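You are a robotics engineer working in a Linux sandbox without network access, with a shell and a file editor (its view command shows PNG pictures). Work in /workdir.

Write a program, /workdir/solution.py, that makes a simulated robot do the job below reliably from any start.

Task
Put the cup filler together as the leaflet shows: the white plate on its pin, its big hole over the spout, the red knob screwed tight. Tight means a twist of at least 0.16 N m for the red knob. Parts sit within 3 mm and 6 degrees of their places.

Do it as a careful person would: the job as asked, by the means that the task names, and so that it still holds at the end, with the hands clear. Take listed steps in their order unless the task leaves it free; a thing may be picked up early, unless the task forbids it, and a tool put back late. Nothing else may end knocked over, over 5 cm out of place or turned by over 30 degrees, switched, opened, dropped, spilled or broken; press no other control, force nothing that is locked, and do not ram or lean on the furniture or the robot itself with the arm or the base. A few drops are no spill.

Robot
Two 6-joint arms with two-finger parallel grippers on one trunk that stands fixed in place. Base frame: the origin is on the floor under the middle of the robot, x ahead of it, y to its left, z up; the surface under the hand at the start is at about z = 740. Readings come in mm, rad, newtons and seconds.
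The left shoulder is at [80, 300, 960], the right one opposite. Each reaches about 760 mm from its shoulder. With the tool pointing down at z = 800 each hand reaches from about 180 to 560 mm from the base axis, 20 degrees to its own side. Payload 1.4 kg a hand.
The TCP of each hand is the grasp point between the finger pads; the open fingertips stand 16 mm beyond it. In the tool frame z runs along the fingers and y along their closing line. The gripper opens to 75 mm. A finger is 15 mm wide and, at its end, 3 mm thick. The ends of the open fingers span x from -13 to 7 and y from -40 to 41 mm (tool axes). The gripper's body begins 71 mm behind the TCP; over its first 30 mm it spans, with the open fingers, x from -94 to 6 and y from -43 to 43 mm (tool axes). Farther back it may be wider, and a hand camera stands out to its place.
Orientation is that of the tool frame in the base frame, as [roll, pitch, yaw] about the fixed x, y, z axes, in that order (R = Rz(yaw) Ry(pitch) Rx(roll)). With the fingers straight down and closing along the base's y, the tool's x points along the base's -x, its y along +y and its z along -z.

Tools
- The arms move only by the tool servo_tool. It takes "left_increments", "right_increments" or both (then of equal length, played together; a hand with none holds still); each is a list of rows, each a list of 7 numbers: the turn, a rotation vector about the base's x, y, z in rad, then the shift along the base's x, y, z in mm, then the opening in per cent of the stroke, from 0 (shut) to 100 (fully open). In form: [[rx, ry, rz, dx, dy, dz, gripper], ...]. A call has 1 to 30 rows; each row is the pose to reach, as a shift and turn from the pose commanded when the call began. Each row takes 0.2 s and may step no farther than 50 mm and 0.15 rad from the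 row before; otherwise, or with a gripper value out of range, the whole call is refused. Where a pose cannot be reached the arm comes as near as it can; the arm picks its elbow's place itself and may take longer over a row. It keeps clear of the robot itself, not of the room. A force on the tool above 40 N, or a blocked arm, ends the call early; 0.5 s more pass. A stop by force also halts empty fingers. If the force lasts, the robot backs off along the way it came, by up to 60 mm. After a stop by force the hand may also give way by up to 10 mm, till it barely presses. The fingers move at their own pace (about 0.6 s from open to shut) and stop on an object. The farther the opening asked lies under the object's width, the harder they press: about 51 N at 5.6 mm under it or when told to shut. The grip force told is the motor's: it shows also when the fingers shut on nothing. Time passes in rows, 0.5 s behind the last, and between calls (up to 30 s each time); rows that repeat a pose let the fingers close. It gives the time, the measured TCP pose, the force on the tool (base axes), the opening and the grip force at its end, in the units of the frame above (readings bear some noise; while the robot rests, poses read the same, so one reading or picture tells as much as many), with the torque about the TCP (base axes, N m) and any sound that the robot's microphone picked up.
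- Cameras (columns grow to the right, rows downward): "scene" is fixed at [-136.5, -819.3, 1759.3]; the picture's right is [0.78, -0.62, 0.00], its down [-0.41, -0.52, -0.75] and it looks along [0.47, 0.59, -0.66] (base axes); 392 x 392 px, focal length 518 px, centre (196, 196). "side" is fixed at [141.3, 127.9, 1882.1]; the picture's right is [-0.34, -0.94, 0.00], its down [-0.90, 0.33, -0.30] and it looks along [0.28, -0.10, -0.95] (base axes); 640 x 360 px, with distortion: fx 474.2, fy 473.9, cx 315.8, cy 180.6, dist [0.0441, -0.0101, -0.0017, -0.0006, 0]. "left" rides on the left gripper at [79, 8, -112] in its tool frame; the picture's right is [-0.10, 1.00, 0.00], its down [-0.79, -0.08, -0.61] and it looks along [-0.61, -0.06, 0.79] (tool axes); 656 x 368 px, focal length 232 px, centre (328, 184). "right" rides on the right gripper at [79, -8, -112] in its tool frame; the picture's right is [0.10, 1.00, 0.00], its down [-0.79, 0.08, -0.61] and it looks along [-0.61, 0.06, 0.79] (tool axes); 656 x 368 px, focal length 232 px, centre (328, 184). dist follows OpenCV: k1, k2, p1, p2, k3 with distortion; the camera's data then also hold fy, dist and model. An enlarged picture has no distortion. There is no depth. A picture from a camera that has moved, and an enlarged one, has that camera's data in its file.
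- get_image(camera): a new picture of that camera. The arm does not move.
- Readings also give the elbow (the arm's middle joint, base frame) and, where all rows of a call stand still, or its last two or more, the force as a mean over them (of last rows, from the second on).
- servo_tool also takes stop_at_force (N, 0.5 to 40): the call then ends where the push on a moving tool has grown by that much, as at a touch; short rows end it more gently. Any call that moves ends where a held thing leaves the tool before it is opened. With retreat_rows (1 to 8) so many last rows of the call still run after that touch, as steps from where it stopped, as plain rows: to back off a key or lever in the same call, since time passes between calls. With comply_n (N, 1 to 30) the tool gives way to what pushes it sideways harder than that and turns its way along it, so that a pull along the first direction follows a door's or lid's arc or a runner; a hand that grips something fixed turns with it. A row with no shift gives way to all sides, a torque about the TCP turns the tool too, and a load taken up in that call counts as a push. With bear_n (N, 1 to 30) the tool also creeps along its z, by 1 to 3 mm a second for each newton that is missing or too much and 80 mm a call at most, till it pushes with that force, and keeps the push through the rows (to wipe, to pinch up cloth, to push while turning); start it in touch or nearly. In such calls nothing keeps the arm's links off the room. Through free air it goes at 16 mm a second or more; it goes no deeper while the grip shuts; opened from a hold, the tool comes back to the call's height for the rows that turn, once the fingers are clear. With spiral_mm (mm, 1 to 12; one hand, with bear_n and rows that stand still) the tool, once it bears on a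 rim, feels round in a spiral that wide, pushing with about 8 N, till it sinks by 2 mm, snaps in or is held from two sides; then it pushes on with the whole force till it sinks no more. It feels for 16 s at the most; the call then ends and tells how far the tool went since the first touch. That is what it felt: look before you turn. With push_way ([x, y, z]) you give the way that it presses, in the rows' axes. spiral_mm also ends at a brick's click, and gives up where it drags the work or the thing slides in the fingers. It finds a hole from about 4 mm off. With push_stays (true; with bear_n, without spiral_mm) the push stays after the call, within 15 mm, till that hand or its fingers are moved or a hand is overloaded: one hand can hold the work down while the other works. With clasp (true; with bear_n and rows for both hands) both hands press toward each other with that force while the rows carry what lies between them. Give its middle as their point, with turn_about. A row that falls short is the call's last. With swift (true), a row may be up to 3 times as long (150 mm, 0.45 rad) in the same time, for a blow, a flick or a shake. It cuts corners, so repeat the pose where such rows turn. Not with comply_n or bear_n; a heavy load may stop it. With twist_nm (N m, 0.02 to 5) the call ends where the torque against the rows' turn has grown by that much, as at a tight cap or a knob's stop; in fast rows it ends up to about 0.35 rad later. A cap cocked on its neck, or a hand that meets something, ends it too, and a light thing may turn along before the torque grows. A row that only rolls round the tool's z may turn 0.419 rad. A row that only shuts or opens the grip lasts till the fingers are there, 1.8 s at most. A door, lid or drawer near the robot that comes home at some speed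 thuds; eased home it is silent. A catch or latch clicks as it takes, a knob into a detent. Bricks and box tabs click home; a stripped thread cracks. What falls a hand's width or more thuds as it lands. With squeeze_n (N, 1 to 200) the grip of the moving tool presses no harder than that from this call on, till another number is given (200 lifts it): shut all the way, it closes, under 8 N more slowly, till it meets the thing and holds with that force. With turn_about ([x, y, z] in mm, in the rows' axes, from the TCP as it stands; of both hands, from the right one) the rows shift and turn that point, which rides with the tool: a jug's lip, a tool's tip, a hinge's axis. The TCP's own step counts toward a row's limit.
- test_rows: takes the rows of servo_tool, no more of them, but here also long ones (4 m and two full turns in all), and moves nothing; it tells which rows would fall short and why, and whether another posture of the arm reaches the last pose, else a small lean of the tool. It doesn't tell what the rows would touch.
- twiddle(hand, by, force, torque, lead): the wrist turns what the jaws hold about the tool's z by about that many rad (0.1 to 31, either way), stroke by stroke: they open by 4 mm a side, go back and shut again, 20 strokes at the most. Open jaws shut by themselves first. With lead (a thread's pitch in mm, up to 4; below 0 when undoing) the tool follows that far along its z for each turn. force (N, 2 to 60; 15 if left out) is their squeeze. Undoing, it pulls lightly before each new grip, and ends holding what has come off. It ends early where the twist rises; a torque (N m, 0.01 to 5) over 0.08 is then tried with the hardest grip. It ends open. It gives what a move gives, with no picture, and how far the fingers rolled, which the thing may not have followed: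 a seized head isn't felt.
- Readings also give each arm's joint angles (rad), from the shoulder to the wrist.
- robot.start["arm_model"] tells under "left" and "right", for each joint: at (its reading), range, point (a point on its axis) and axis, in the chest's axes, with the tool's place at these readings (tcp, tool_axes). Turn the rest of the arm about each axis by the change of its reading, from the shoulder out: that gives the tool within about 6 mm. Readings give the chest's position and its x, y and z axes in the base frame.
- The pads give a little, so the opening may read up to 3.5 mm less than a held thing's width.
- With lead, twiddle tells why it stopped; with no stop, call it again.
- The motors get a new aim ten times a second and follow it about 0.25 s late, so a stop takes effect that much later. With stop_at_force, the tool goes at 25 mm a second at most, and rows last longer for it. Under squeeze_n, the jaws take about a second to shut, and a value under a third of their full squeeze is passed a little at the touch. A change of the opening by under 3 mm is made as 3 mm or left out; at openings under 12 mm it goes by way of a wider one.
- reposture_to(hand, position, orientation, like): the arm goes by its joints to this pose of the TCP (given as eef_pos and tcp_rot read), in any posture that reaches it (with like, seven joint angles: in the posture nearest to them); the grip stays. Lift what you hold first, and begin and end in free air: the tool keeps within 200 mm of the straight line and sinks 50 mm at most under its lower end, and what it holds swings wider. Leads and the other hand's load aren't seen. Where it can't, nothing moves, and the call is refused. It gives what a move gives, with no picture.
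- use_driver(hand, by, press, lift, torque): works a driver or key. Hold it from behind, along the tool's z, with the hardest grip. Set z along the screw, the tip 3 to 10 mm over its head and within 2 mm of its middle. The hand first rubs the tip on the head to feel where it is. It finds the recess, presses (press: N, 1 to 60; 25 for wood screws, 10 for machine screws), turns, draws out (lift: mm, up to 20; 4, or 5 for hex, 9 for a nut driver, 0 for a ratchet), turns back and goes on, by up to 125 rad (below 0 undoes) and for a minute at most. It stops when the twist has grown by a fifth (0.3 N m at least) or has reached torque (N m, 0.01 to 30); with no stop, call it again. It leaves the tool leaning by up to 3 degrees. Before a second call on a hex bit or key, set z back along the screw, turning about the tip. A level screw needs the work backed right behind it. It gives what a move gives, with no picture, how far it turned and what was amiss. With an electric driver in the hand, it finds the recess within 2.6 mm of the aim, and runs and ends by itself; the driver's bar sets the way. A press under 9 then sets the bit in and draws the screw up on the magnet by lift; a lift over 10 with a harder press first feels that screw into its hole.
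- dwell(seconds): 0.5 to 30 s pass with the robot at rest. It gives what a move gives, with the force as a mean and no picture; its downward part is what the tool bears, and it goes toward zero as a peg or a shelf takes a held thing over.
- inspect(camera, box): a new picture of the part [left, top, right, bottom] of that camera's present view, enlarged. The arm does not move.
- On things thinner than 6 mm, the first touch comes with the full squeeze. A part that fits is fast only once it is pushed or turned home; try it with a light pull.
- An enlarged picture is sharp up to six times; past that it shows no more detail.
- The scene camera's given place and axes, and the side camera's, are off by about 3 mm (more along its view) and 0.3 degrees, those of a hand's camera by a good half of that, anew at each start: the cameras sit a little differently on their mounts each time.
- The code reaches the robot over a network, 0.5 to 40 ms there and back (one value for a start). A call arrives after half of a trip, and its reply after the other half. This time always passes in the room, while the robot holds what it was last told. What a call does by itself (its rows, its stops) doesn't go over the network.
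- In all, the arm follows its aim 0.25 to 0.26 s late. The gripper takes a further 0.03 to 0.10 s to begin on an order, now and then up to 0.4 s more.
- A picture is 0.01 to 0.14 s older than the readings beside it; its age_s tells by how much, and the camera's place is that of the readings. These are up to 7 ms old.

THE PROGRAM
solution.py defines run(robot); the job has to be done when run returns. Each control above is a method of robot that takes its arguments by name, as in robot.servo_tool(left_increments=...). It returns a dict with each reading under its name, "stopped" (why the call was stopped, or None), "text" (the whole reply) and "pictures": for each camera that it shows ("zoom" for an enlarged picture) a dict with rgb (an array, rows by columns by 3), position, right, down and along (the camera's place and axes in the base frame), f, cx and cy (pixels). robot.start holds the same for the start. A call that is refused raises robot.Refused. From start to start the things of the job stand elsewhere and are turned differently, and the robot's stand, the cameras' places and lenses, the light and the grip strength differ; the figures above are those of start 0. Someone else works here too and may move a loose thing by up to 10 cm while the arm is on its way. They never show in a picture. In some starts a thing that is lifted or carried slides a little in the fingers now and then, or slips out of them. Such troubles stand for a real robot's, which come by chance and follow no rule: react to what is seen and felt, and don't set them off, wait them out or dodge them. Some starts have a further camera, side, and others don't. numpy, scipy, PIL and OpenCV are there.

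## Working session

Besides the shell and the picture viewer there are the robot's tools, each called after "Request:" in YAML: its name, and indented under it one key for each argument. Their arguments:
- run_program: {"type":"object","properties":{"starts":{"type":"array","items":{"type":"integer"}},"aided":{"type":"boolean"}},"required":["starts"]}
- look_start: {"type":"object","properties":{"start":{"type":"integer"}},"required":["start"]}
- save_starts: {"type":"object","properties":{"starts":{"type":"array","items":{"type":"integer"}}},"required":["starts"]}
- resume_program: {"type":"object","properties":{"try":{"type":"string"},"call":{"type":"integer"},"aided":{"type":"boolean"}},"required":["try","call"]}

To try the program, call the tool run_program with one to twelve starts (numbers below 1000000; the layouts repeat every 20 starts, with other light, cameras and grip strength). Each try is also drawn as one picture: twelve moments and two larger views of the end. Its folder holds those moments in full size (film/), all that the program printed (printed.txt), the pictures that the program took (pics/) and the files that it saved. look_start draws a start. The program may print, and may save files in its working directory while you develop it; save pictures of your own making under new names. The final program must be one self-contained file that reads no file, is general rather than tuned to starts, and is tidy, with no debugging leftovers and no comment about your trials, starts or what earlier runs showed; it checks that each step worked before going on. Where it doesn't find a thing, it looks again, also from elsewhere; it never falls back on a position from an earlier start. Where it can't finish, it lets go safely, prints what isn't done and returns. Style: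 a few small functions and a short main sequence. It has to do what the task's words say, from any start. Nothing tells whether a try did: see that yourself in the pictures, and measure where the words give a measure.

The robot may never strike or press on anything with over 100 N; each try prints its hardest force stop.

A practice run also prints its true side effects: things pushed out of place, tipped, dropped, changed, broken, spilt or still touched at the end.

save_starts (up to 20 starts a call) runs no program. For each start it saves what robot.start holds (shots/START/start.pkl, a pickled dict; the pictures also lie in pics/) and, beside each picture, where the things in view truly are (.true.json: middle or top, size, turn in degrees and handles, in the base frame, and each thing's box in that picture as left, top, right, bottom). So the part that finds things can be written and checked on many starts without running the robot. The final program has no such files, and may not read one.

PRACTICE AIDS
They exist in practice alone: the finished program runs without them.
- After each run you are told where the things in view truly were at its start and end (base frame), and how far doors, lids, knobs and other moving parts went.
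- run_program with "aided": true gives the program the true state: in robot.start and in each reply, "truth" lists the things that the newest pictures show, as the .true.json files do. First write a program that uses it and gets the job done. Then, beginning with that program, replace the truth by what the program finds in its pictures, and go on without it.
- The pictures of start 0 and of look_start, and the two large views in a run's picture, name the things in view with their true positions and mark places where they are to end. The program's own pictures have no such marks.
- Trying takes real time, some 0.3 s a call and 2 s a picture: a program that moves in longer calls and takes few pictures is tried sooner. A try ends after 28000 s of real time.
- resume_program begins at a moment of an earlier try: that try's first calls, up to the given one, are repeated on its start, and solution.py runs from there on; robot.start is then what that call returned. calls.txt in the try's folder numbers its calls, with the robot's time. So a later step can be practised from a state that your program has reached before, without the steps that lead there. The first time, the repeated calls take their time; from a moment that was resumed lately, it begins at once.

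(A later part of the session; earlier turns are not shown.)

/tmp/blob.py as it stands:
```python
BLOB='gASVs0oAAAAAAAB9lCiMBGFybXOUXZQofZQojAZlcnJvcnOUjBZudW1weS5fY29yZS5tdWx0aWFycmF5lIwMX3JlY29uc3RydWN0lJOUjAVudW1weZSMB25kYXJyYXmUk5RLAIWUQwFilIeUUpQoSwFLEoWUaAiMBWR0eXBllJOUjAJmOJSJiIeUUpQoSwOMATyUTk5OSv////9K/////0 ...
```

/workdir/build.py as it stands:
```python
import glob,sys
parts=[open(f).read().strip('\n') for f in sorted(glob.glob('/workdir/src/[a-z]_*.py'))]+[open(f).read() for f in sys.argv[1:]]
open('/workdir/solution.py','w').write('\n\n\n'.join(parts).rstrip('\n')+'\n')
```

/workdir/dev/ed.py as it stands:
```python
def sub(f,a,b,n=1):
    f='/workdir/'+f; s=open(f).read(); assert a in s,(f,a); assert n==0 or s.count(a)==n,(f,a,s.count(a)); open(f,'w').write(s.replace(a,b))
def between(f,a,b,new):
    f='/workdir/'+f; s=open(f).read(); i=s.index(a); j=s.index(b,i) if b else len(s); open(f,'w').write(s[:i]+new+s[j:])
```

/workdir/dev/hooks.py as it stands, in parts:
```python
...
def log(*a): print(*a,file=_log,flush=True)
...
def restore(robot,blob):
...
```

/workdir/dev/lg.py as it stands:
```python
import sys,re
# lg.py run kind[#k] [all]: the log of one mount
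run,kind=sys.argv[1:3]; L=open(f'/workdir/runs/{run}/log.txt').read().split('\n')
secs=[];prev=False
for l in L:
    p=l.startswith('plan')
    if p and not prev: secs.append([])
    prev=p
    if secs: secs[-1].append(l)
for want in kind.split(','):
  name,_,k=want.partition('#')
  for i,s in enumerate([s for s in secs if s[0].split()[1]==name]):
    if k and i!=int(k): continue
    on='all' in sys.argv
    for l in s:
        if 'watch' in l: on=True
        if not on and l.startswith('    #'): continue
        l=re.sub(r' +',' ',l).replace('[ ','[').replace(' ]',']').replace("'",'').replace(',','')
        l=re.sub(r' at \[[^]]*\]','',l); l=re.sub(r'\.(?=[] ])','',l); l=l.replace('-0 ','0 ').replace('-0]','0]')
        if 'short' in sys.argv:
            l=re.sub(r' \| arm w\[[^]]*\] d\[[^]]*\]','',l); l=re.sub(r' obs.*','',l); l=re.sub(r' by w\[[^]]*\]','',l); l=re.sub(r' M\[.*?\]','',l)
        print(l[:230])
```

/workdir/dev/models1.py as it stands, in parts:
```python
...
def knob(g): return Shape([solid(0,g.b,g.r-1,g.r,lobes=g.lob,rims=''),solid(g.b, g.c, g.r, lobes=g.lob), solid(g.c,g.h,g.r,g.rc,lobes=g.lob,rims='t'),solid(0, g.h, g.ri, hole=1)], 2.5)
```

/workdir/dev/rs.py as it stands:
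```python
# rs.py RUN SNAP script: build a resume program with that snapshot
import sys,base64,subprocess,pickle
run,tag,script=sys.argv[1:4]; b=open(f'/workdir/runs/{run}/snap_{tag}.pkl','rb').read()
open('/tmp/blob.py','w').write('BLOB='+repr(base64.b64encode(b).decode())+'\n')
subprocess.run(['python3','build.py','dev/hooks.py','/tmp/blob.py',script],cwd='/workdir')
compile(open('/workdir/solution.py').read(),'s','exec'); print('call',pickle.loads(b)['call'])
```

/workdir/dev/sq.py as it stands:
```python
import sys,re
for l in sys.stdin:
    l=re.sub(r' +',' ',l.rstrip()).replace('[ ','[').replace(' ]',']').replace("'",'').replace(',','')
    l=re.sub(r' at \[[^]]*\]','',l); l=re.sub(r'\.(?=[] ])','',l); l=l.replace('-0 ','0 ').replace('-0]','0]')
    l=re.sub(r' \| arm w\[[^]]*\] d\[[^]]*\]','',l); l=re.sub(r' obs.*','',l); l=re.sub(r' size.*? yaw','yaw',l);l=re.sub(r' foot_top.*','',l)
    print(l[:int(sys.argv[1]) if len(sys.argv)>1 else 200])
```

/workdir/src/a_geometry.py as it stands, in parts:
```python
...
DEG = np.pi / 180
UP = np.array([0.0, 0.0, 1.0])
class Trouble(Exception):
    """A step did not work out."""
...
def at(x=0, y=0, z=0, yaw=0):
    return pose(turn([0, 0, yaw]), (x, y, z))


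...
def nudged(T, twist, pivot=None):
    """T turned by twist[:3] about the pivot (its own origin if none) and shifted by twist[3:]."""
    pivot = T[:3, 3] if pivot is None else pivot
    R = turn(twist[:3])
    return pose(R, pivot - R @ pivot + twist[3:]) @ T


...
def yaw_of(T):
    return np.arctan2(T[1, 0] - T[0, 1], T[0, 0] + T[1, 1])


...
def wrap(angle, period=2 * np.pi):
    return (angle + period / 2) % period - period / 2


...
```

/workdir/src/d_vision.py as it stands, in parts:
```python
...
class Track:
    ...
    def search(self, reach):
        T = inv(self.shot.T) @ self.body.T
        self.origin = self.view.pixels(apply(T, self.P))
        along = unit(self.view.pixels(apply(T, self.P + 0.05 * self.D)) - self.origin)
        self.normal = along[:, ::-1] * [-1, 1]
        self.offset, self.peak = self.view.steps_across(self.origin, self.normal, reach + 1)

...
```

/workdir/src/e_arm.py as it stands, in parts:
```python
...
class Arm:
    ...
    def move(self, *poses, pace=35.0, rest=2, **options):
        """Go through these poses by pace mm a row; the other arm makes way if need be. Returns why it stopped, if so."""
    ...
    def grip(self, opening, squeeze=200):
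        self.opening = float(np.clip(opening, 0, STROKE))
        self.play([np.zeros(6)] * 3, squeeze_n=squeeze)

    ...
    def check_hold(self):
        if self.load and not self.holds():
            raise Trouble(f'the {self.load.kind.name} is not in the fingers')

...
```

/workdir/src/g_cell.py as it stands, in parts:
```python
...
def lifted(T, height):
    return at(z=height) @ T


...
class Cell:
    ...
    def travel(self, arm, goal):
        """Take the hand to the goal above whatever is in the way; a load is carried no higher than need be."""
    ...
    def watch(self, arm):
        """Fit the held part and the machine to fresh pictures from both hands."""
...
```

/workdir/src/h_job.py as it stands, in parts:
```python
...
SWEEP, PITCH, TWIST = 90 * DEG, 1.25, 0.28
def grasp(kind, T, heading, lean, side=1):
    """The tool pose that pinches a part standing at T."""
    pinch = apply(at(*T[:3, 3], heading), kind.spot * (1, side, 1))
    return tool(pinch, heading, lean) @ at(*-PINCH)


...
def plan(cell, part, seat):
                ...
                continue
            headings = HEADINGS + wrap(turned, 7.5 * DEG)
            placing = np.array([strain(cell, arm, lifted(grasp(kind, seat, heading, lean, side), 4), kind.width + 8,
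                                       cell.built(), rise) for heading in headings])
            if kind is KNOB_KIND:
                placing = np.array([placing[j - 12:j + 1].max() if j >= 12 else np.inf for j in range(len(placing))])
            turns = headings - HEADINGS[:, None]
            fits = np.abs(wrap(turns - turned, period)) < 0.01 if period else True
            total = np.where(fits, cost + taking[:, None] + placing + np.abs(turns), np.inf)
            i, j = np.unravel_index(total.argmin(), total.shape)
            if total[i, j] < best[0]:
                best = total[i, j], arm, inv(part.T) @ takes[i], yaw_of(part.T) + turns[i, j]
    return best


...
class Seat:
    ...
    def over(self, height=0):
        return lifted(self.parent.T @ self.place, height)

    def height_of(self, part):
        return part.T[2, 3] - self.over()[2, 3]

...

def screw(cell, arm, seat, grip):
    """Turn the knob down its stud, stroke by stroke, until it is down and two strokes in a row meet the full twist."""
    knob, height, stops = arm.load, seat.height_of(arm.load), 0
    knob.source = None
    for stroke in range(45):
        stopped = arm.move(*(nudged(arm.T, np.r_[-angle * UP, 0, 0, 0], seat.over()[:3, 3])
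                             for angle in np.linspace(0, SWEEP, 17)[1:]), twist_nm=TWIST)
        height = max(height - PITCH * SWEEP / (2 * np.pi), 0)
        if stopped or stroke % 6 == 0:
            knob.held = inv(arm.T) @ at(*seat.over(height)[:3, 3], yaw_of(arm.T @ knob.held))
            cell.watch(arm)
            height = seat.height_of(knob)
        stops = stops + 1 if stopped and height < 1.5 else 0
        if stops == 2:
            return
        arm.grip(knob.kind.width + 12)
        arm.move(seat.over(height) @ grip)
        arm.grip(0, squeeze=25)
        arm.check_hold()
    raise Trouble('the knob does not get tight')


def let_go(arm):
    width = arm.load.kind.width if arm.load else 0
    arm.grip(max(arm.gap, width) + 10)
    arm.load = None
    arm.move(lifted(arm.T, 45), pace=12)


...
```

```bash
cd /workdir && cat > dev/st.py <<'EOF'
# st.py run-prefix: one line for each try: for each mount its watches, largest slide, worst match
import sys,re,glob,numpy as np
num=lambda s:np.array([float(x) for x in s.split()])
for d in sorted(glob.glob(f'/workdir/runs/{sys.argv[1]}*'),key=lambda d:int(d.split('start')[-1])):
    out=[];cur=None
    def flush():
        if cur: out.append(f"{cur['k'][:2]}{cur['arm']}{cur['n']}"+(f"~{cur['w']:.0f}°{cur['d']:.0f}" if cur['w']>4 or cur['d']>6 else '')+(f" m{cur['m']:.2f}" if cur['m']<.5 else '')+(f" c{cur['c']:.2f}" if cur['c']<.55 else '')+cur['t'])
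    for l in open(d+'/log.txt'):
        if l.startswith('SNAP'): flush(); cur=dict(k='?',arm='',n=0,w=0,d=0,m=1,c=1,t='')
        if l.startswith('plan'): cur['k']=l.split()[1]
        if l.startswith('  watch'):
            cur['n']+=1; m=re.search(r'slip w\[(.*?)\] d\[(.*?)\]',l); cur['m']=min(cur['m'],float(re.search(r' m([\d.]+)/',l)[1]))
            if cur['k']!='knob' or cur['n']<3: cur['w']=max(cur['w'],np.linalg.norm(num(m[1])[:2])); cur['d']=max(cur['d'],np.linalg.norm(num(m[2])))
        if l.startswith('  confirm'): cur['c']=float(re.search(r' m([\d.]+)/',l)[1])
        if l.startswith('TROUBLE'): cur['t']+=' !'+' '.join(l.split()[2:3]+l.split()[-3:])+'!'
        if 'stopped in' in l and 'torque grew' not in l: cur['t']+=' [stop '+l.split()[0]+']'
        if 'other arm' in l and cur: cur['t']+=' [mate]'
    flush(); print(d.split('/')[-1][4:],'|'.join(out))
EOF
python3 dev/st.py 018; for s in 8 11; do grep -B5 -A2 "TROUBLE.*fingers" runs/018_start$s/log.txt | python3 dev/sq.py 330; done; grep -h -B2 -A0 "TROUBLE.*longer" runs/018_start*/log.txt | python3 dev/sq.py 150
```

```text
start8 sp5|pl11|wh0 [stop #160] !160 in the fingers!|wh0 !193 where it was!|wh10|cu5|cu4|cu6|cu6|kn13|br7|ho7~3°6
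start9 sp5|pl11|wh8|cu9 m0.44|cu5|cu5|cu7|kn11|br7|ho5
start11 sp5|pl0 [stop #82] !82 in the fingers!|pl12|wh11|cu8|cu8|cu6|cu6|kn10|br8|ho6
start12 sp8|pl0 !87 where it was!|pl13|wh14|cu4|cu6|cu5|cu8|kn9|br7|ho7~0°6
start13 sp6|pl14|wh10|cu4|cu5 [mate] [mate] [mate] [mate]|cu7|cu9|kn11|br7|ho5~0°12
start14 sp5|pl11|wh13|cu7 [mate] [mate] [mate]|cu8|cu5|cu6|kn13|br4|ho8
start15 sp4|pl12|wh7|cu4|cu6|cu6|cu6|kn9|br7|ho6
start16 sp0 !28 where it was!|sp5|pl18|wh11|cu5|cu5|cu6|cu9|kn9|br6|ho6~0°11
start17 sp6|pl12|wh13|cu4|cu6|cu7|cu7|kn9|br8|ho6
start18 sp5|pl16|wh7|cu8|cu7|cu4|cu9|kn15 m0.48|br7|ho8
 relook v028 True 0.86/678 part w[0 0 0.2] d[-0.4 2.1 0] arm w[0 0.1 0] d[0 0 0]
 #156 r n3 by w[0.2 -0.3 0.4] d[-0.1 1.8 -0.2] lag [0.1 -1.2 -0.8] F[1.0 0.0 -0.5] M[-0.04 0.04 0.02] gap 49.0 el 1.77
 relook v029 True 0.85/677 part w[0 0 0] d[-0.2 0 0] arm w[0 0 0] d[0 0 0]
 #159 r n3 by w[0 0 0] d[0 0 0] lag [0.1 1 -0.5] F[2.3 0.8 -0.1] M[-0.02 0.02 0.01] gap 29.2 el 1.77
 #160 r n5 by w[0 0 0] d[0 0 24.9] lag [-0.7 -0.9 0.7] F[0.7 -1.2 0.4] M[0.01 0.01 0.01] gap 0.0 el 1.76 stopped in row 5 (right hand): the held thing left the tool; the commanded pose is now the measured one
TROUBLE wheel 160 the wheel is not in the fingers
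 #161 r n3 by w[0 0 0] d[0 0 0] lag [0 -0.1 0] F[0.1 -0.2 0.0] M[0.01 0.0 0.03] gap 40.0 el 1.76
 #162 r n6 by w[0 0 0] d[0.1 -0.1 44.8] lag [-0.1 0 -0.8] F[-0.1 0.3 -1.3] M[0.01 -0.02 0.03] gap 40.0 el 1.72
 relook v012 True 0.84/447 part w[0 0 -0.1] d[-0.4 -0.7 0] arm w[0 0 0] d[0 0 0.1]
 #79 l n3 by w[0 0 0] d[0 0 0] lag [0 0.3 0.1] F[2.8 -0.4 1.8] M[0.01 0.1 0.02] gap 31.2 el 1.49
 #80 l n5 by w[0 0 0] d[-0.1 0.1 25] lag [-1.6 -0.6 -4.3] F[1.4 -0.4 -1.3] M[0.01 -0.01 -0.02] gap 31.2 el 1.46
 #81 r n19 by w[24.8 -26.2 43.9] d[171 186.9 45.6] lag [-1.9 -0.1 0.9] F[-1.3 -1.2 -1.1] M[0.03 0.0 -0.05] gap 75.2 el 1.40
 #82 l n21 by w[-1.3 -0.9 -1.5] d[-60.5 -220.5 157.8] lag [59.9 221.9 -67.1] F[1.8 0.8 -1.5] M[-0.03 -0.06 0.02] gap 0.0 el 1.32 stopped in row 4 (left hand): the held thing left the tool; the commanded pose is now the measured one
TROUBLE plate 82 the plate is not in the fingers
 #83 l n3 by w[0 0 0] d[0 0 0] lag [-0.1 -0.1 -0.4] F[-0.7 -0.1 0.1] M[0.0 0.03 0.01] gap 42.0 el 1.32
 #84 l n6 by w[0 0 0] d[-0.3 0.2 45] lag [1 -0.4 -1.6] F[0.2 0.6 -1.4] M[0.02 0.01 0.02] gap 42.0 el 1.18
 #85 l n19 by w[-3.2 -4.4 -22.6] d[100.7 203.2 -71.2] lag [0.2 -0.1 3] F[-0.4 -0.2 0.4] M[-0.01 -0.03 0.01] gap 51.3 el 1.26
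 relook v013 False 0.06/401 part w[0 0 0] d[0 0 0] arm w[0 0 0] d[0 0 0]
TROUBLE plate 87 the plate is no longer where it was
--
 #26 l n15 by w[-5.3 -13.9 19] d[108.2 -183.2 -124.7] lag [-1.6 0.7 1.4] F[0.6 0.4 0.7] M[0.0 0.01 -0.02] gap 68.9 el 2.06
 relook v001 False 0.12/318 part w[0 0 0] d[0 0 0] arm w[0 0 0] d[0 0 0]
TROUBLE spout 28 the spout is no longer where it was
--
 #191 r n5 by w[-0.5 -0.2 -0.1] d[-0.7 1.6 -28.3] lag [-0.2 -0.9 -0.7] F[-0.4 0.1 0.8] M[0.03 0.0 0.04] gap 49.0 el 1.80
 relook v031 False 0.21/732 part w[0 0 0] d[0 0 0] arm w[0 0 0] d[0 0 0]
TROUBLE wheel 193 the wheel is no longer where it was
```

```bash
cd /workdir && for s in 8 9 11 12 13 14 15 16 17 18; do echo -n "$s: n=$(grep -c twist_nm runs/018_start$s/log.txt) "; grep twist_nm runs/018_start$s/log.txt | grep -n "stopped" | sed -E 's/^([0-9]+):.*M\[.*, (.*)\] gap ([0-9.]+).*row ([0-9]+).*/[#\1 M\2 g\3 r\4]/' | paste -sd' '; done; grep -h "^plan knob" runs/018_*/log.txt | cut -c1-70; python3 dev/lg.py 018_start18 knob short | grep -E "watch|twist" | awk '/twist/{n++; if(n>2&&n<22)next}1' | cut -c1-130; grep SNAP runs/018_start18/log.txt | paste -sd' '
```

```text
8: n=25 [#24 M-0.09 g29.2 r14] [#25 M-0.35 g31.1 r3]
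9: n=26 [#25 M-0.2 g29.3 r4] [#26 M-0.23 g28.9 r5]
11: n=26 [#25 M-0.11 g29.2 r5] [#26 M-0.03 g29.2 r7]
12: n=26 [#25 M-0.06 g29.0 r6] [#26 M-0.25 g31.0 r3]
13: n=26 [#25 M-0.1 g29.2 r5] [#26 M-0.2 g28.7 r5]
14: n=26 [#25 M-0.16 g29.2 r4] [#26 M-0.24 g30.7 r3]
15: n=26 [#25 M-0.25 g29.1 r5] [#26 M-0.26 g31.0 r3]
16: n=26 [#25 M-0.06 g29.0 r5] [#26 M-0.31 g30.8 r3]
17: n=26 [#25 M-0.08 g29.2 r5] [#26 M-0.13 g29.2 r6]
18: n=26 [#25 M0.01 g29.4 r5] [#26 M-0.2 g30.8 r3]
plan knob [401.  307.2] cost 54 left lean 35 head 15 15 1.4s
plan knob [458.5 196.5] cost 65 left lean 40 head -60 15 1.4s
plan knob [319.5 186.9] cost 55 left lean 35 head 23 15 1.4s
plan knob [409.7 319.3] cost 64 left lean 35 head 0 15 1.5s
plan knob [382.1 222.1] cost 55 left lean 30 head 0 15 1.9s
plan knob [421.  302.6] cost 54 left lean 35 head 0 15 1.2s
plan knob [385.9 244.5] cost 63 left lean 40 head 23 15 1.5s
plan knob [434.5 297.4] cost 64 left lean 40 head 23 23 1.4s
plan knob [586.9 254.7] cost 53 left lean 35 head 7 15 1.4s
plan knob [451.6 289.4] cost 54 left lean 35 head 15 15 1.6s
 watch v090 m0.71/207 cams [0.77 0.79] OFF w[-0.5 0.1 0] d[-1.7 -1.1 30.1] slip w[-0.2 0.5 0.5] d[-0.4 -0.6 0.1]
 watch v091 m0.72/205 cams [0.76 0.79] OFF w[-0.1 0.4 -0.9] d[0.7 -0.2 15.2] slip w[-0.1 0.2 0] d[-0.4 -0.2 0.1]
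 watch v092 m0.71/199 cams [0.75 0.79] OFF w[0.6 -1 -0.4] d[1.6 -0.2 12.9] slip w[0 0 0.3] d[0 0 0]
 watch v093 m0.68/202 cams [0.75 0.79] OFF w[-0.5 0 -0.5] d[1.2 -0.4 12.9] slip w[0 -0.1 0.1] d[0 0 0]
 watch v094 m0.69/201 cams [0.75 0.80] OFF w[-0.1 0.6 -0.4] d[-1.4 1.2 14] slip w[0 0 0] d[-0.1 0 0]
 watch v095 m0.72/198 cams [0.76 0.79] OFF w[0.1 0.4 -0.7] d[-0.3 1.3 16.8] slip w[0 0.1 0] d[0.1 0 0]
 watch v096 m0.72/183 cams [0.75 0.80] OFF w[-0.1 0.2 -2.2] d[-0.3 0.9 15.9] slip w[0 0 -1.5] d[0.2 0 0]
 watch v097 m0.73/183 cams [0.76 0.80] OFF w[0 -0.3 -1.7] d[0.1 -0.3 19.4] slip w[0 0 -0.3] d[0 -0.1 0]
 watch v098 m0.76/188 cams [0.76 0.80] OFF w[-0.2 0 -1] d[-0.3 -0.3 7.8] slip w[-0.2 0.1 -0.1] d[0 0.1 0]
 #502 l n18 d[0.3 5.7 1.4] lag [-0.4 -0.8 0.1] F[-5.4 1.7 0.6] gap 30.7 el 1.19 {twist_nm: 0.28} 
 watch v099 m0.78/228 cams [0.80 0.80] OFF w[0 0.4 -0.3] d[0 -0.1 7.4] slip w[-0.4 0.2 0.4] d[-0.6 -0.7 0.4]
 #510 l n18 d[-1.6 2.4 1.5] lag [-0.2 -0.6 -0.2] F[-4.3 0.9 0.0] gap 31.1 el 1.18 {twist_nm: 0.28} 
 watch v100 m0.77/223 cams [0.80 0.79] OFF w[0.1 0.1 7.5] d[-0.1 0 5.6] slip w[0 0 8.1] d[-0.6 -0.6 0.8]
 watch v101 m0.75/216 cams [0.80 0.81] OFF w[0 0.2 15.8] d[-0.1 -0.1 3.7] slip w[0 0.3 9.1] d[0.1 0.2 -0.3]
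 watch v102 m0.74/225 cams [0.80 0.80] OFF w[0.1 0.3 20.2] d[0 0 1.8] slip w[0.1 0.3 4.6] d[0.5 0.9 -0.2]
 #602 l n18 d[-1.4 4.8 1.5] lag [1.5 0.3 0] F[-0.8 -0.9 -2.8] gap 29.2 el 1.21 {twist_nm: 0.28} 
 #606 l n18 d[-0.8 6 1.5] lag [1.1 0.4 0.2] F[-2.1 -0.7 -0.4] gap 29.2 el 1.20 {twist_nm: 0.28} 
 #610 l n18 d[0.2 6.6 1.5] lag [0.6 0.4 -0.5] F[-2.8 -0.7 -1.0] gap 29.2 el 1.21 {twist_nm: 0.28} 
 #614 l n18 d[0.2 7 1.6] lag [0 -5 -1.8] F[-2.5 1.7 0.8] gap 29.4 el 1.38 {twist_nm: 0.28} stopped in row 5 (left hand): the torqu
 watch v103 m0.70/154 cams [0.79 0.82] OFF w[0.1 0.1 -1.4] d[-0.3 -0.1 0.2] slip w[0.3 0.1 1.5] d[0.5 -0.1 0.3]
 #622 l n18 d[-0.9 4.1 1.4] lag [0.1 -3.8 -1.2] F[1.0 -0.2 -0.9] gap 30.8 el 1.11 {twist_nm: 0.28} stopped in row 3 (left hand): t
 watch v104 m0.48/189 cams [0.75 0.80] OFF w[0.1 -0.4 17.4] d[0.2 -0.5 0] slip w[0.2 -0.4 -1.5] d[-0.2 -0.5 -0.2]
SNAP 24 24 SNAP 68 68 SNAP 167 167 SNAP 221 221 SNAP 283 283 SNAP 340 340 SNAP 379 379 SNAP 443 443 SNAP 632 632 SNAP 687 687
```

```bash
cd /workdir && grep SNAP runs/018_start8/log.txt | paste -sd' '; grep twist_nm runs/018_start8/log.txt | tail -2 | cut -c1-600; cat > dev/x6.py <<'EOF'
def truth(cell):
    for c in('scene','left','right'):
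        r=cell.arms[0].robot.get_image(camera=c); t=[(t['centre'],t['yaw'],t['tilt']) for t in r.get('truth',[]) if 'knob' in t['name']]
        if t: break
    log('TRUE',t)
def run(robot):
    try:
        cell=restore(robot,BLOB); arm=cell.arms[0]; knob=cell.mounted.pop(); S=knob.T
        truth(cell)
        h=yaw_of(S)+22.5*DEG; h=wrap(h,45*DEG)
        arm.opening=42; cell.travel(arm,lifted(grasp(KNOB_KIND,S,h,40*DEG),30)); arm.move(grasp(KNOB_KIND,S,h,40*DEG),pace=8); arm.grip(0); truth(cell)
        T0=arm.T
        for k in range(1,8):
            arm.move(nudged(T0,np.r_[0,0,-k*6*DEG,0,0,0],S[:3,3]),rest=2); truth(cell)
        arm.grip(42); truth(cell); arm.move(lifted(arm.T,40))
    except Exception: log(traceback.format_exc()); print(traceback.format_exc()[-300:])
EOF
n=$(grep SNAP runs/018_start8/log.txt | tail -2 | head -1 | cut -d' ' -f2); python3 dev/rs.py 018_start8 $n dev/x6.py
```

```text
SNAP 24 24 SNAP 71 71 SNAP 145 145 SNAP 186 186 SNAP 217 217 SNAP 286 286 SNAP 330 330 SNAP 369 369 SNAP 421 421 SNAP 470 470 SNAP 645 645 SNAP 700 700
    #627 l n18 by w[  4.4   0.3 -89.9] d[ 5.5  5.1 -2.6] at [540.  40. 909.] lag [-1.1 -1.5  0.8] F[3.0, -1.2, 2.1] M[0.03, 0.1, -0.09] gap 29.2 el 1.21 {'twist_nm': 0.28} stopped in row 14 (left hand): the torque grew by the amount asked; the commanded pose is now the measured one 
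    #635 l n18 by w[  4.3   0.2 -89.9] d[ 4.7  5.5 -2.5] at [537.  37. 909.] lag [-5.4 -4.3  2.2] F[-4.9, 4.9, 0.5] M[-0.21, -0.15, -0.35] gap 31.1 el 1.06 {'twist_nm': 0.28} stopped in row 3 (left hand): the torque grew by the amount asked; the commanded pose is now the measured one 
call 645
```

Request:
resume_program:
  try: "018_start8"
  call: 645
  aided: true

```text
start 8: the program ran to its end; ended at 903 s after 24 calls; force stops 0; side effects: none; picture: runs/019_start8/film.png
truly, at the start (base frame, mm): orange spout middle [375.0, 242.0, 768.0], turned -106.0 degrees; white slide plate middle [683.0, 285.0, 751.0], turned -91.0 degrees; cup wheel middle [561.0, -200.0, 751.0], turned -95.0 degrees; blue dosing cup middle [334.0, -77.0, 758.0], turned -123.0 degrees; blue dosing cup middle [343.0, -167.0, 758.0], turned -111.0 degrees; blue dosing cup middle [414.0, -309.0, 758.0], turned -76.0 degrees; blue dosing cup middle [556.0, -347.0, 758.0], turned -85.0 degrees; black bridge middle [562.0, 427.0, 752.0], turned 5.0 degrees; steel hopper middle [662.0, -378.0, 786.0], turned -88.0 degrees; red knob middle [570.0, 257.0, 750.0], turned -81.0 degrees; blue clamp frame middle [555.0, -540.0, 758.0], turned -90.0 degrees; thumb nut middle [455.0, -580.0, 746.0], turned -90.0 degrees; frame rest middle [555.0, -540.0, 748.0], turned -90.0 degrees
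truly, at the end (base frame, mm): orange spout middle [481.0, 40.0, 814.0], turned -105.0 degrees; white slide plate middle [530.0, 39.0, 856.0], turned -90.0 degrees; cup wheel middle [530.0, 40.0, 878.0], turned -90.0 degrees; blue dosing cup middle [579.0, 40.0, 870.0], turned -123.0 degrees; blue dosing cup middle [530.0, -7.0, 870.0], turned -107.0 degrees; blue dosing cup middle [482.0, 40.0, 870.0], turned -73.0 degrees; blue dosing cup middle [531.0, 88.0, 870.0], turned -85.0 degrees; black bridge middle [562.0, 427.0, 752.0], turned 5.0 degrees; steel hopper middle [662.0, -378.0, 786.0], turned -88.0 degrees; red knob middle [530.0, 40.0, 899.0], turned -78.0 degrees; cup filler leaflet middle [797.0, -61.0, 873.0], turned -89.0 degrees
```

```bash
cd /workdir && python3 dev/sq.py 170 < runs/019_start8/log.txt | sed -E 's/ by w\[[^]]*\] d\[[^]]*\]//; s/ el [0-9.]+//; s/\(\[530.0 40.0//' | paste -sd' ' | sed 's/ #/\n#/g' | tr -s ' '
```

```text
TRUE [ 899.0] -74.0 0)] 
#4 l n6 lag [0.8 0.9 -1.5] F[2.6 -1.6 1.5] M[-0.04 0.0 0.01] gap 40.9 
#5 l n6 lag [0.1 -0.9 2.2] F[-0.7 -0.9 1.2] M[-0.02 0.01 0.02] gap 40.9 
#6 l n3 lag [0 -1.2 -0.2] F[1.0 -0.5 0.6] M[0.01 0.14 0.01] gap 29.9 TRUE [ 899.0] -74.0 0)] 
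#8 l n3 lag [1.4 0.8 0.5] F[-2.0 1.3 -0.3] M[-0.33 -0.29 -0.13] gap 29.2 TRUE [ 899.0] -74.0 0)] 
#10 l n4 lag [1.7 1 0.6] F[2.0 -3.0 0.8] M[0.12 0.01 0.18] gap 28.8 TRUE [ 899.0] -78.0 0)] 
#12 l n4 lag [1.2 0.8 0.6] F[2.0 -4.6 1.1] M[0.22 0.07 0.94] gap 28.5 TRUE [ 899.0] -78.0 0)] 
#14 l n4 lag [1.5 -1.2 0.7] F[0.6 -2.4 0.2] M[0.13 0.06 0.95] gap 29.9 TRUE [ 899.0] -78.0 0)] 
#16 l n4 lag [2.9 -2.4 1.3] F[1.3 -2.5 -0.3] M[-0.07 -0.09 0.74] gap 30.6 TRUE [ 899.0] -78.0 0)] 
#18 l n3 lag [2.6 -2.9 1.6] F[6.2 -4.6 0.4] M[-0.18 0.03 0.48] gap 30.6 TRUE [ 899.0] -78.0 0)] 
#20 l n3 lag [1.5 -1.7 1.2] F[7.2 -4.8 -0.5] M[-0.15 0.07 0.31] gap 30.6 TRUE [ 899.0] -78.0 0)] 
#22 l n3 lag [-11.6 6.1 -6.4] F[1.5 -0.1 0.3] M[0.0 -0.03 0.03] gap 41.4 TRUE [ 899.0] -78.0 0)] 
#24 l n4 lag [-0.9 0.6 -1.4] F[-0.2 -0.1 -1.4] M[-0.03 -0.01 0.02] gap 41.4
```

```bash
cd /workdir && python3 - <<'EOF'
import sys; sys.path.insert(0,'dev')
from ed import *
between('src/h_job.py','def screw','def let_go','''def wring(arm, seat, **options):
    """One clockwise stroke round the stud. Returns why it stopped, if so."""
    stud = seat.over()[:3, 3]
    return arm.move(*(nudged(arm.T, np.r_[-angle * UP, 0, 0, 0], stud) for angle in np.linspace(0, SWEEP, 17)[1:]), **options)


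def screw(cell, arm, seat, grip):
    """Turn the knob down its stud until it is down and two strokes in a row meet the full twist.
    A last stroke, in which a light grip slides round, takes up the recoil of those stops."""
    knob, height, stops = arm.load, seat.height_of(arm.load), 0
    knob.source = None
    for stroke in range(45):
        stopped = wring(arm, seat, twist_nm=TWIST)
        height = max(height - PITCH * SWEEP / (2 * np.pi), 0)
        if stopped or stroke % 6 == 0:
            knob.held = inv(arm.T) @ at(*seat.over(height)[:3, 3], yaw_of(arm.T @ knob.held))
            cell.watch(arm)
            height = seat.height_of(knob)
        stops = stops + 1 if stopped and height < 1.5 else 0
        arm.grip(knob.kind.width + 12)
        arm.move(seat.over(height) @ grip)
        arm.grip(0, squeeze=25 if stops < 2 else 14)
        arm.check_hold()
        if stops == 2:
            wring(arm, seat)
            return
    raise Trouble('the knob does not get tight')


''')
sub('src/h_job.py',"placing + np.abs(turns), np.inf)","placing + np.abs(turns) * (30 if period else 1), np.inf)")
EOF
grep -B2 "TROUBLE" runs/012_start0/log.txt runs/012_start6/log.txt -h | grep -B1 -A1 "left the tool" | python3 dev/sq.py 200 | sed -E 's/ M\[[^]]*\]//'; python3 dev/lg.py 012_start6 hopper#0 all short | tail -8 | cut -c1-170;  python3 build.py dev/hooks.py
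```

```text
 #147 r n13 by w[15.7 -27.8 47.5] d[167.7 188.4 27.5] lag [-0.5 0.2 0.7] F[-2.9 -0.7 -1.9] gap 75.0
 #148 l n8 by w[-0.2 -0.1 0] d[0.2 1.5 169.7] lag [2 0.3 -76.4] F[2.9 -0.8 -0.5] gap 0.0 stopped in row 4 (left hand): the held thing left the tool; the commanded pose is now the measu
TROUBLE the plate slipped out of the fingers
--
 #488 r n8 by w[0.3 0 0] d[-1.4 -0.5 172.4] lag [-0.9 0.6 -2.8] F[-1.3 0.5 -2.1] gap 2.4
 #489 r n18 by w[0.1 -1.8 0.2] d[-71.6 395.8 5.2] lag [11.7 -48 6.3] F[-1.3 0.0 -0.1] gap 0.0 stopped in row 16 (right hand): the held thing left the tool; the commanded pose is now t
TROUBLE the hopper slipped out of the fingers
 #515 l n4 d[-0.1 -0.3 -5.1] lag [-1.2 -0.5 0.9] F[-0.1 0.6 0.2] gap 64.8 
 #516 r n8 d[116.4 -40.5 5.1] lag [-0.9 0.2 -0.3] F[0.4 -0.3 0.5] gap 20.0 
 #518 r n8 d[-118.1 41.8 -4.9] lag [0.3 0.7 0.5] F[2.0 -0.1 0.2] gap 20.0 
 #519 l n4 d[1.2 0.5 -0.9] lag [-0.4 -0.2 -0.4] F[-1.1 0.1 0.3] gap 64.8 
 #521 l n4 d[-0.6 4.3 2.1] lag [1.2 -0.2 -0.4] F[0.2 -0.2 -1.4] gap 64.8 
 #522 r n4 d[-0.3 -0.7 -0.5] lag [-0.6 0 0.1] F[1.0 -0.1 0.1] gap 20.0 
 #524 r n4 d[3.5 -3.3 0.4] lag [0 -0.3 -0.2] F[0.1 0.8 1.3] gap 20.0 
survey 5s [538.2 31.8] [(knob 447.0 302.0 0.77) (hopper 768.0 95.0 0.65)]
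```

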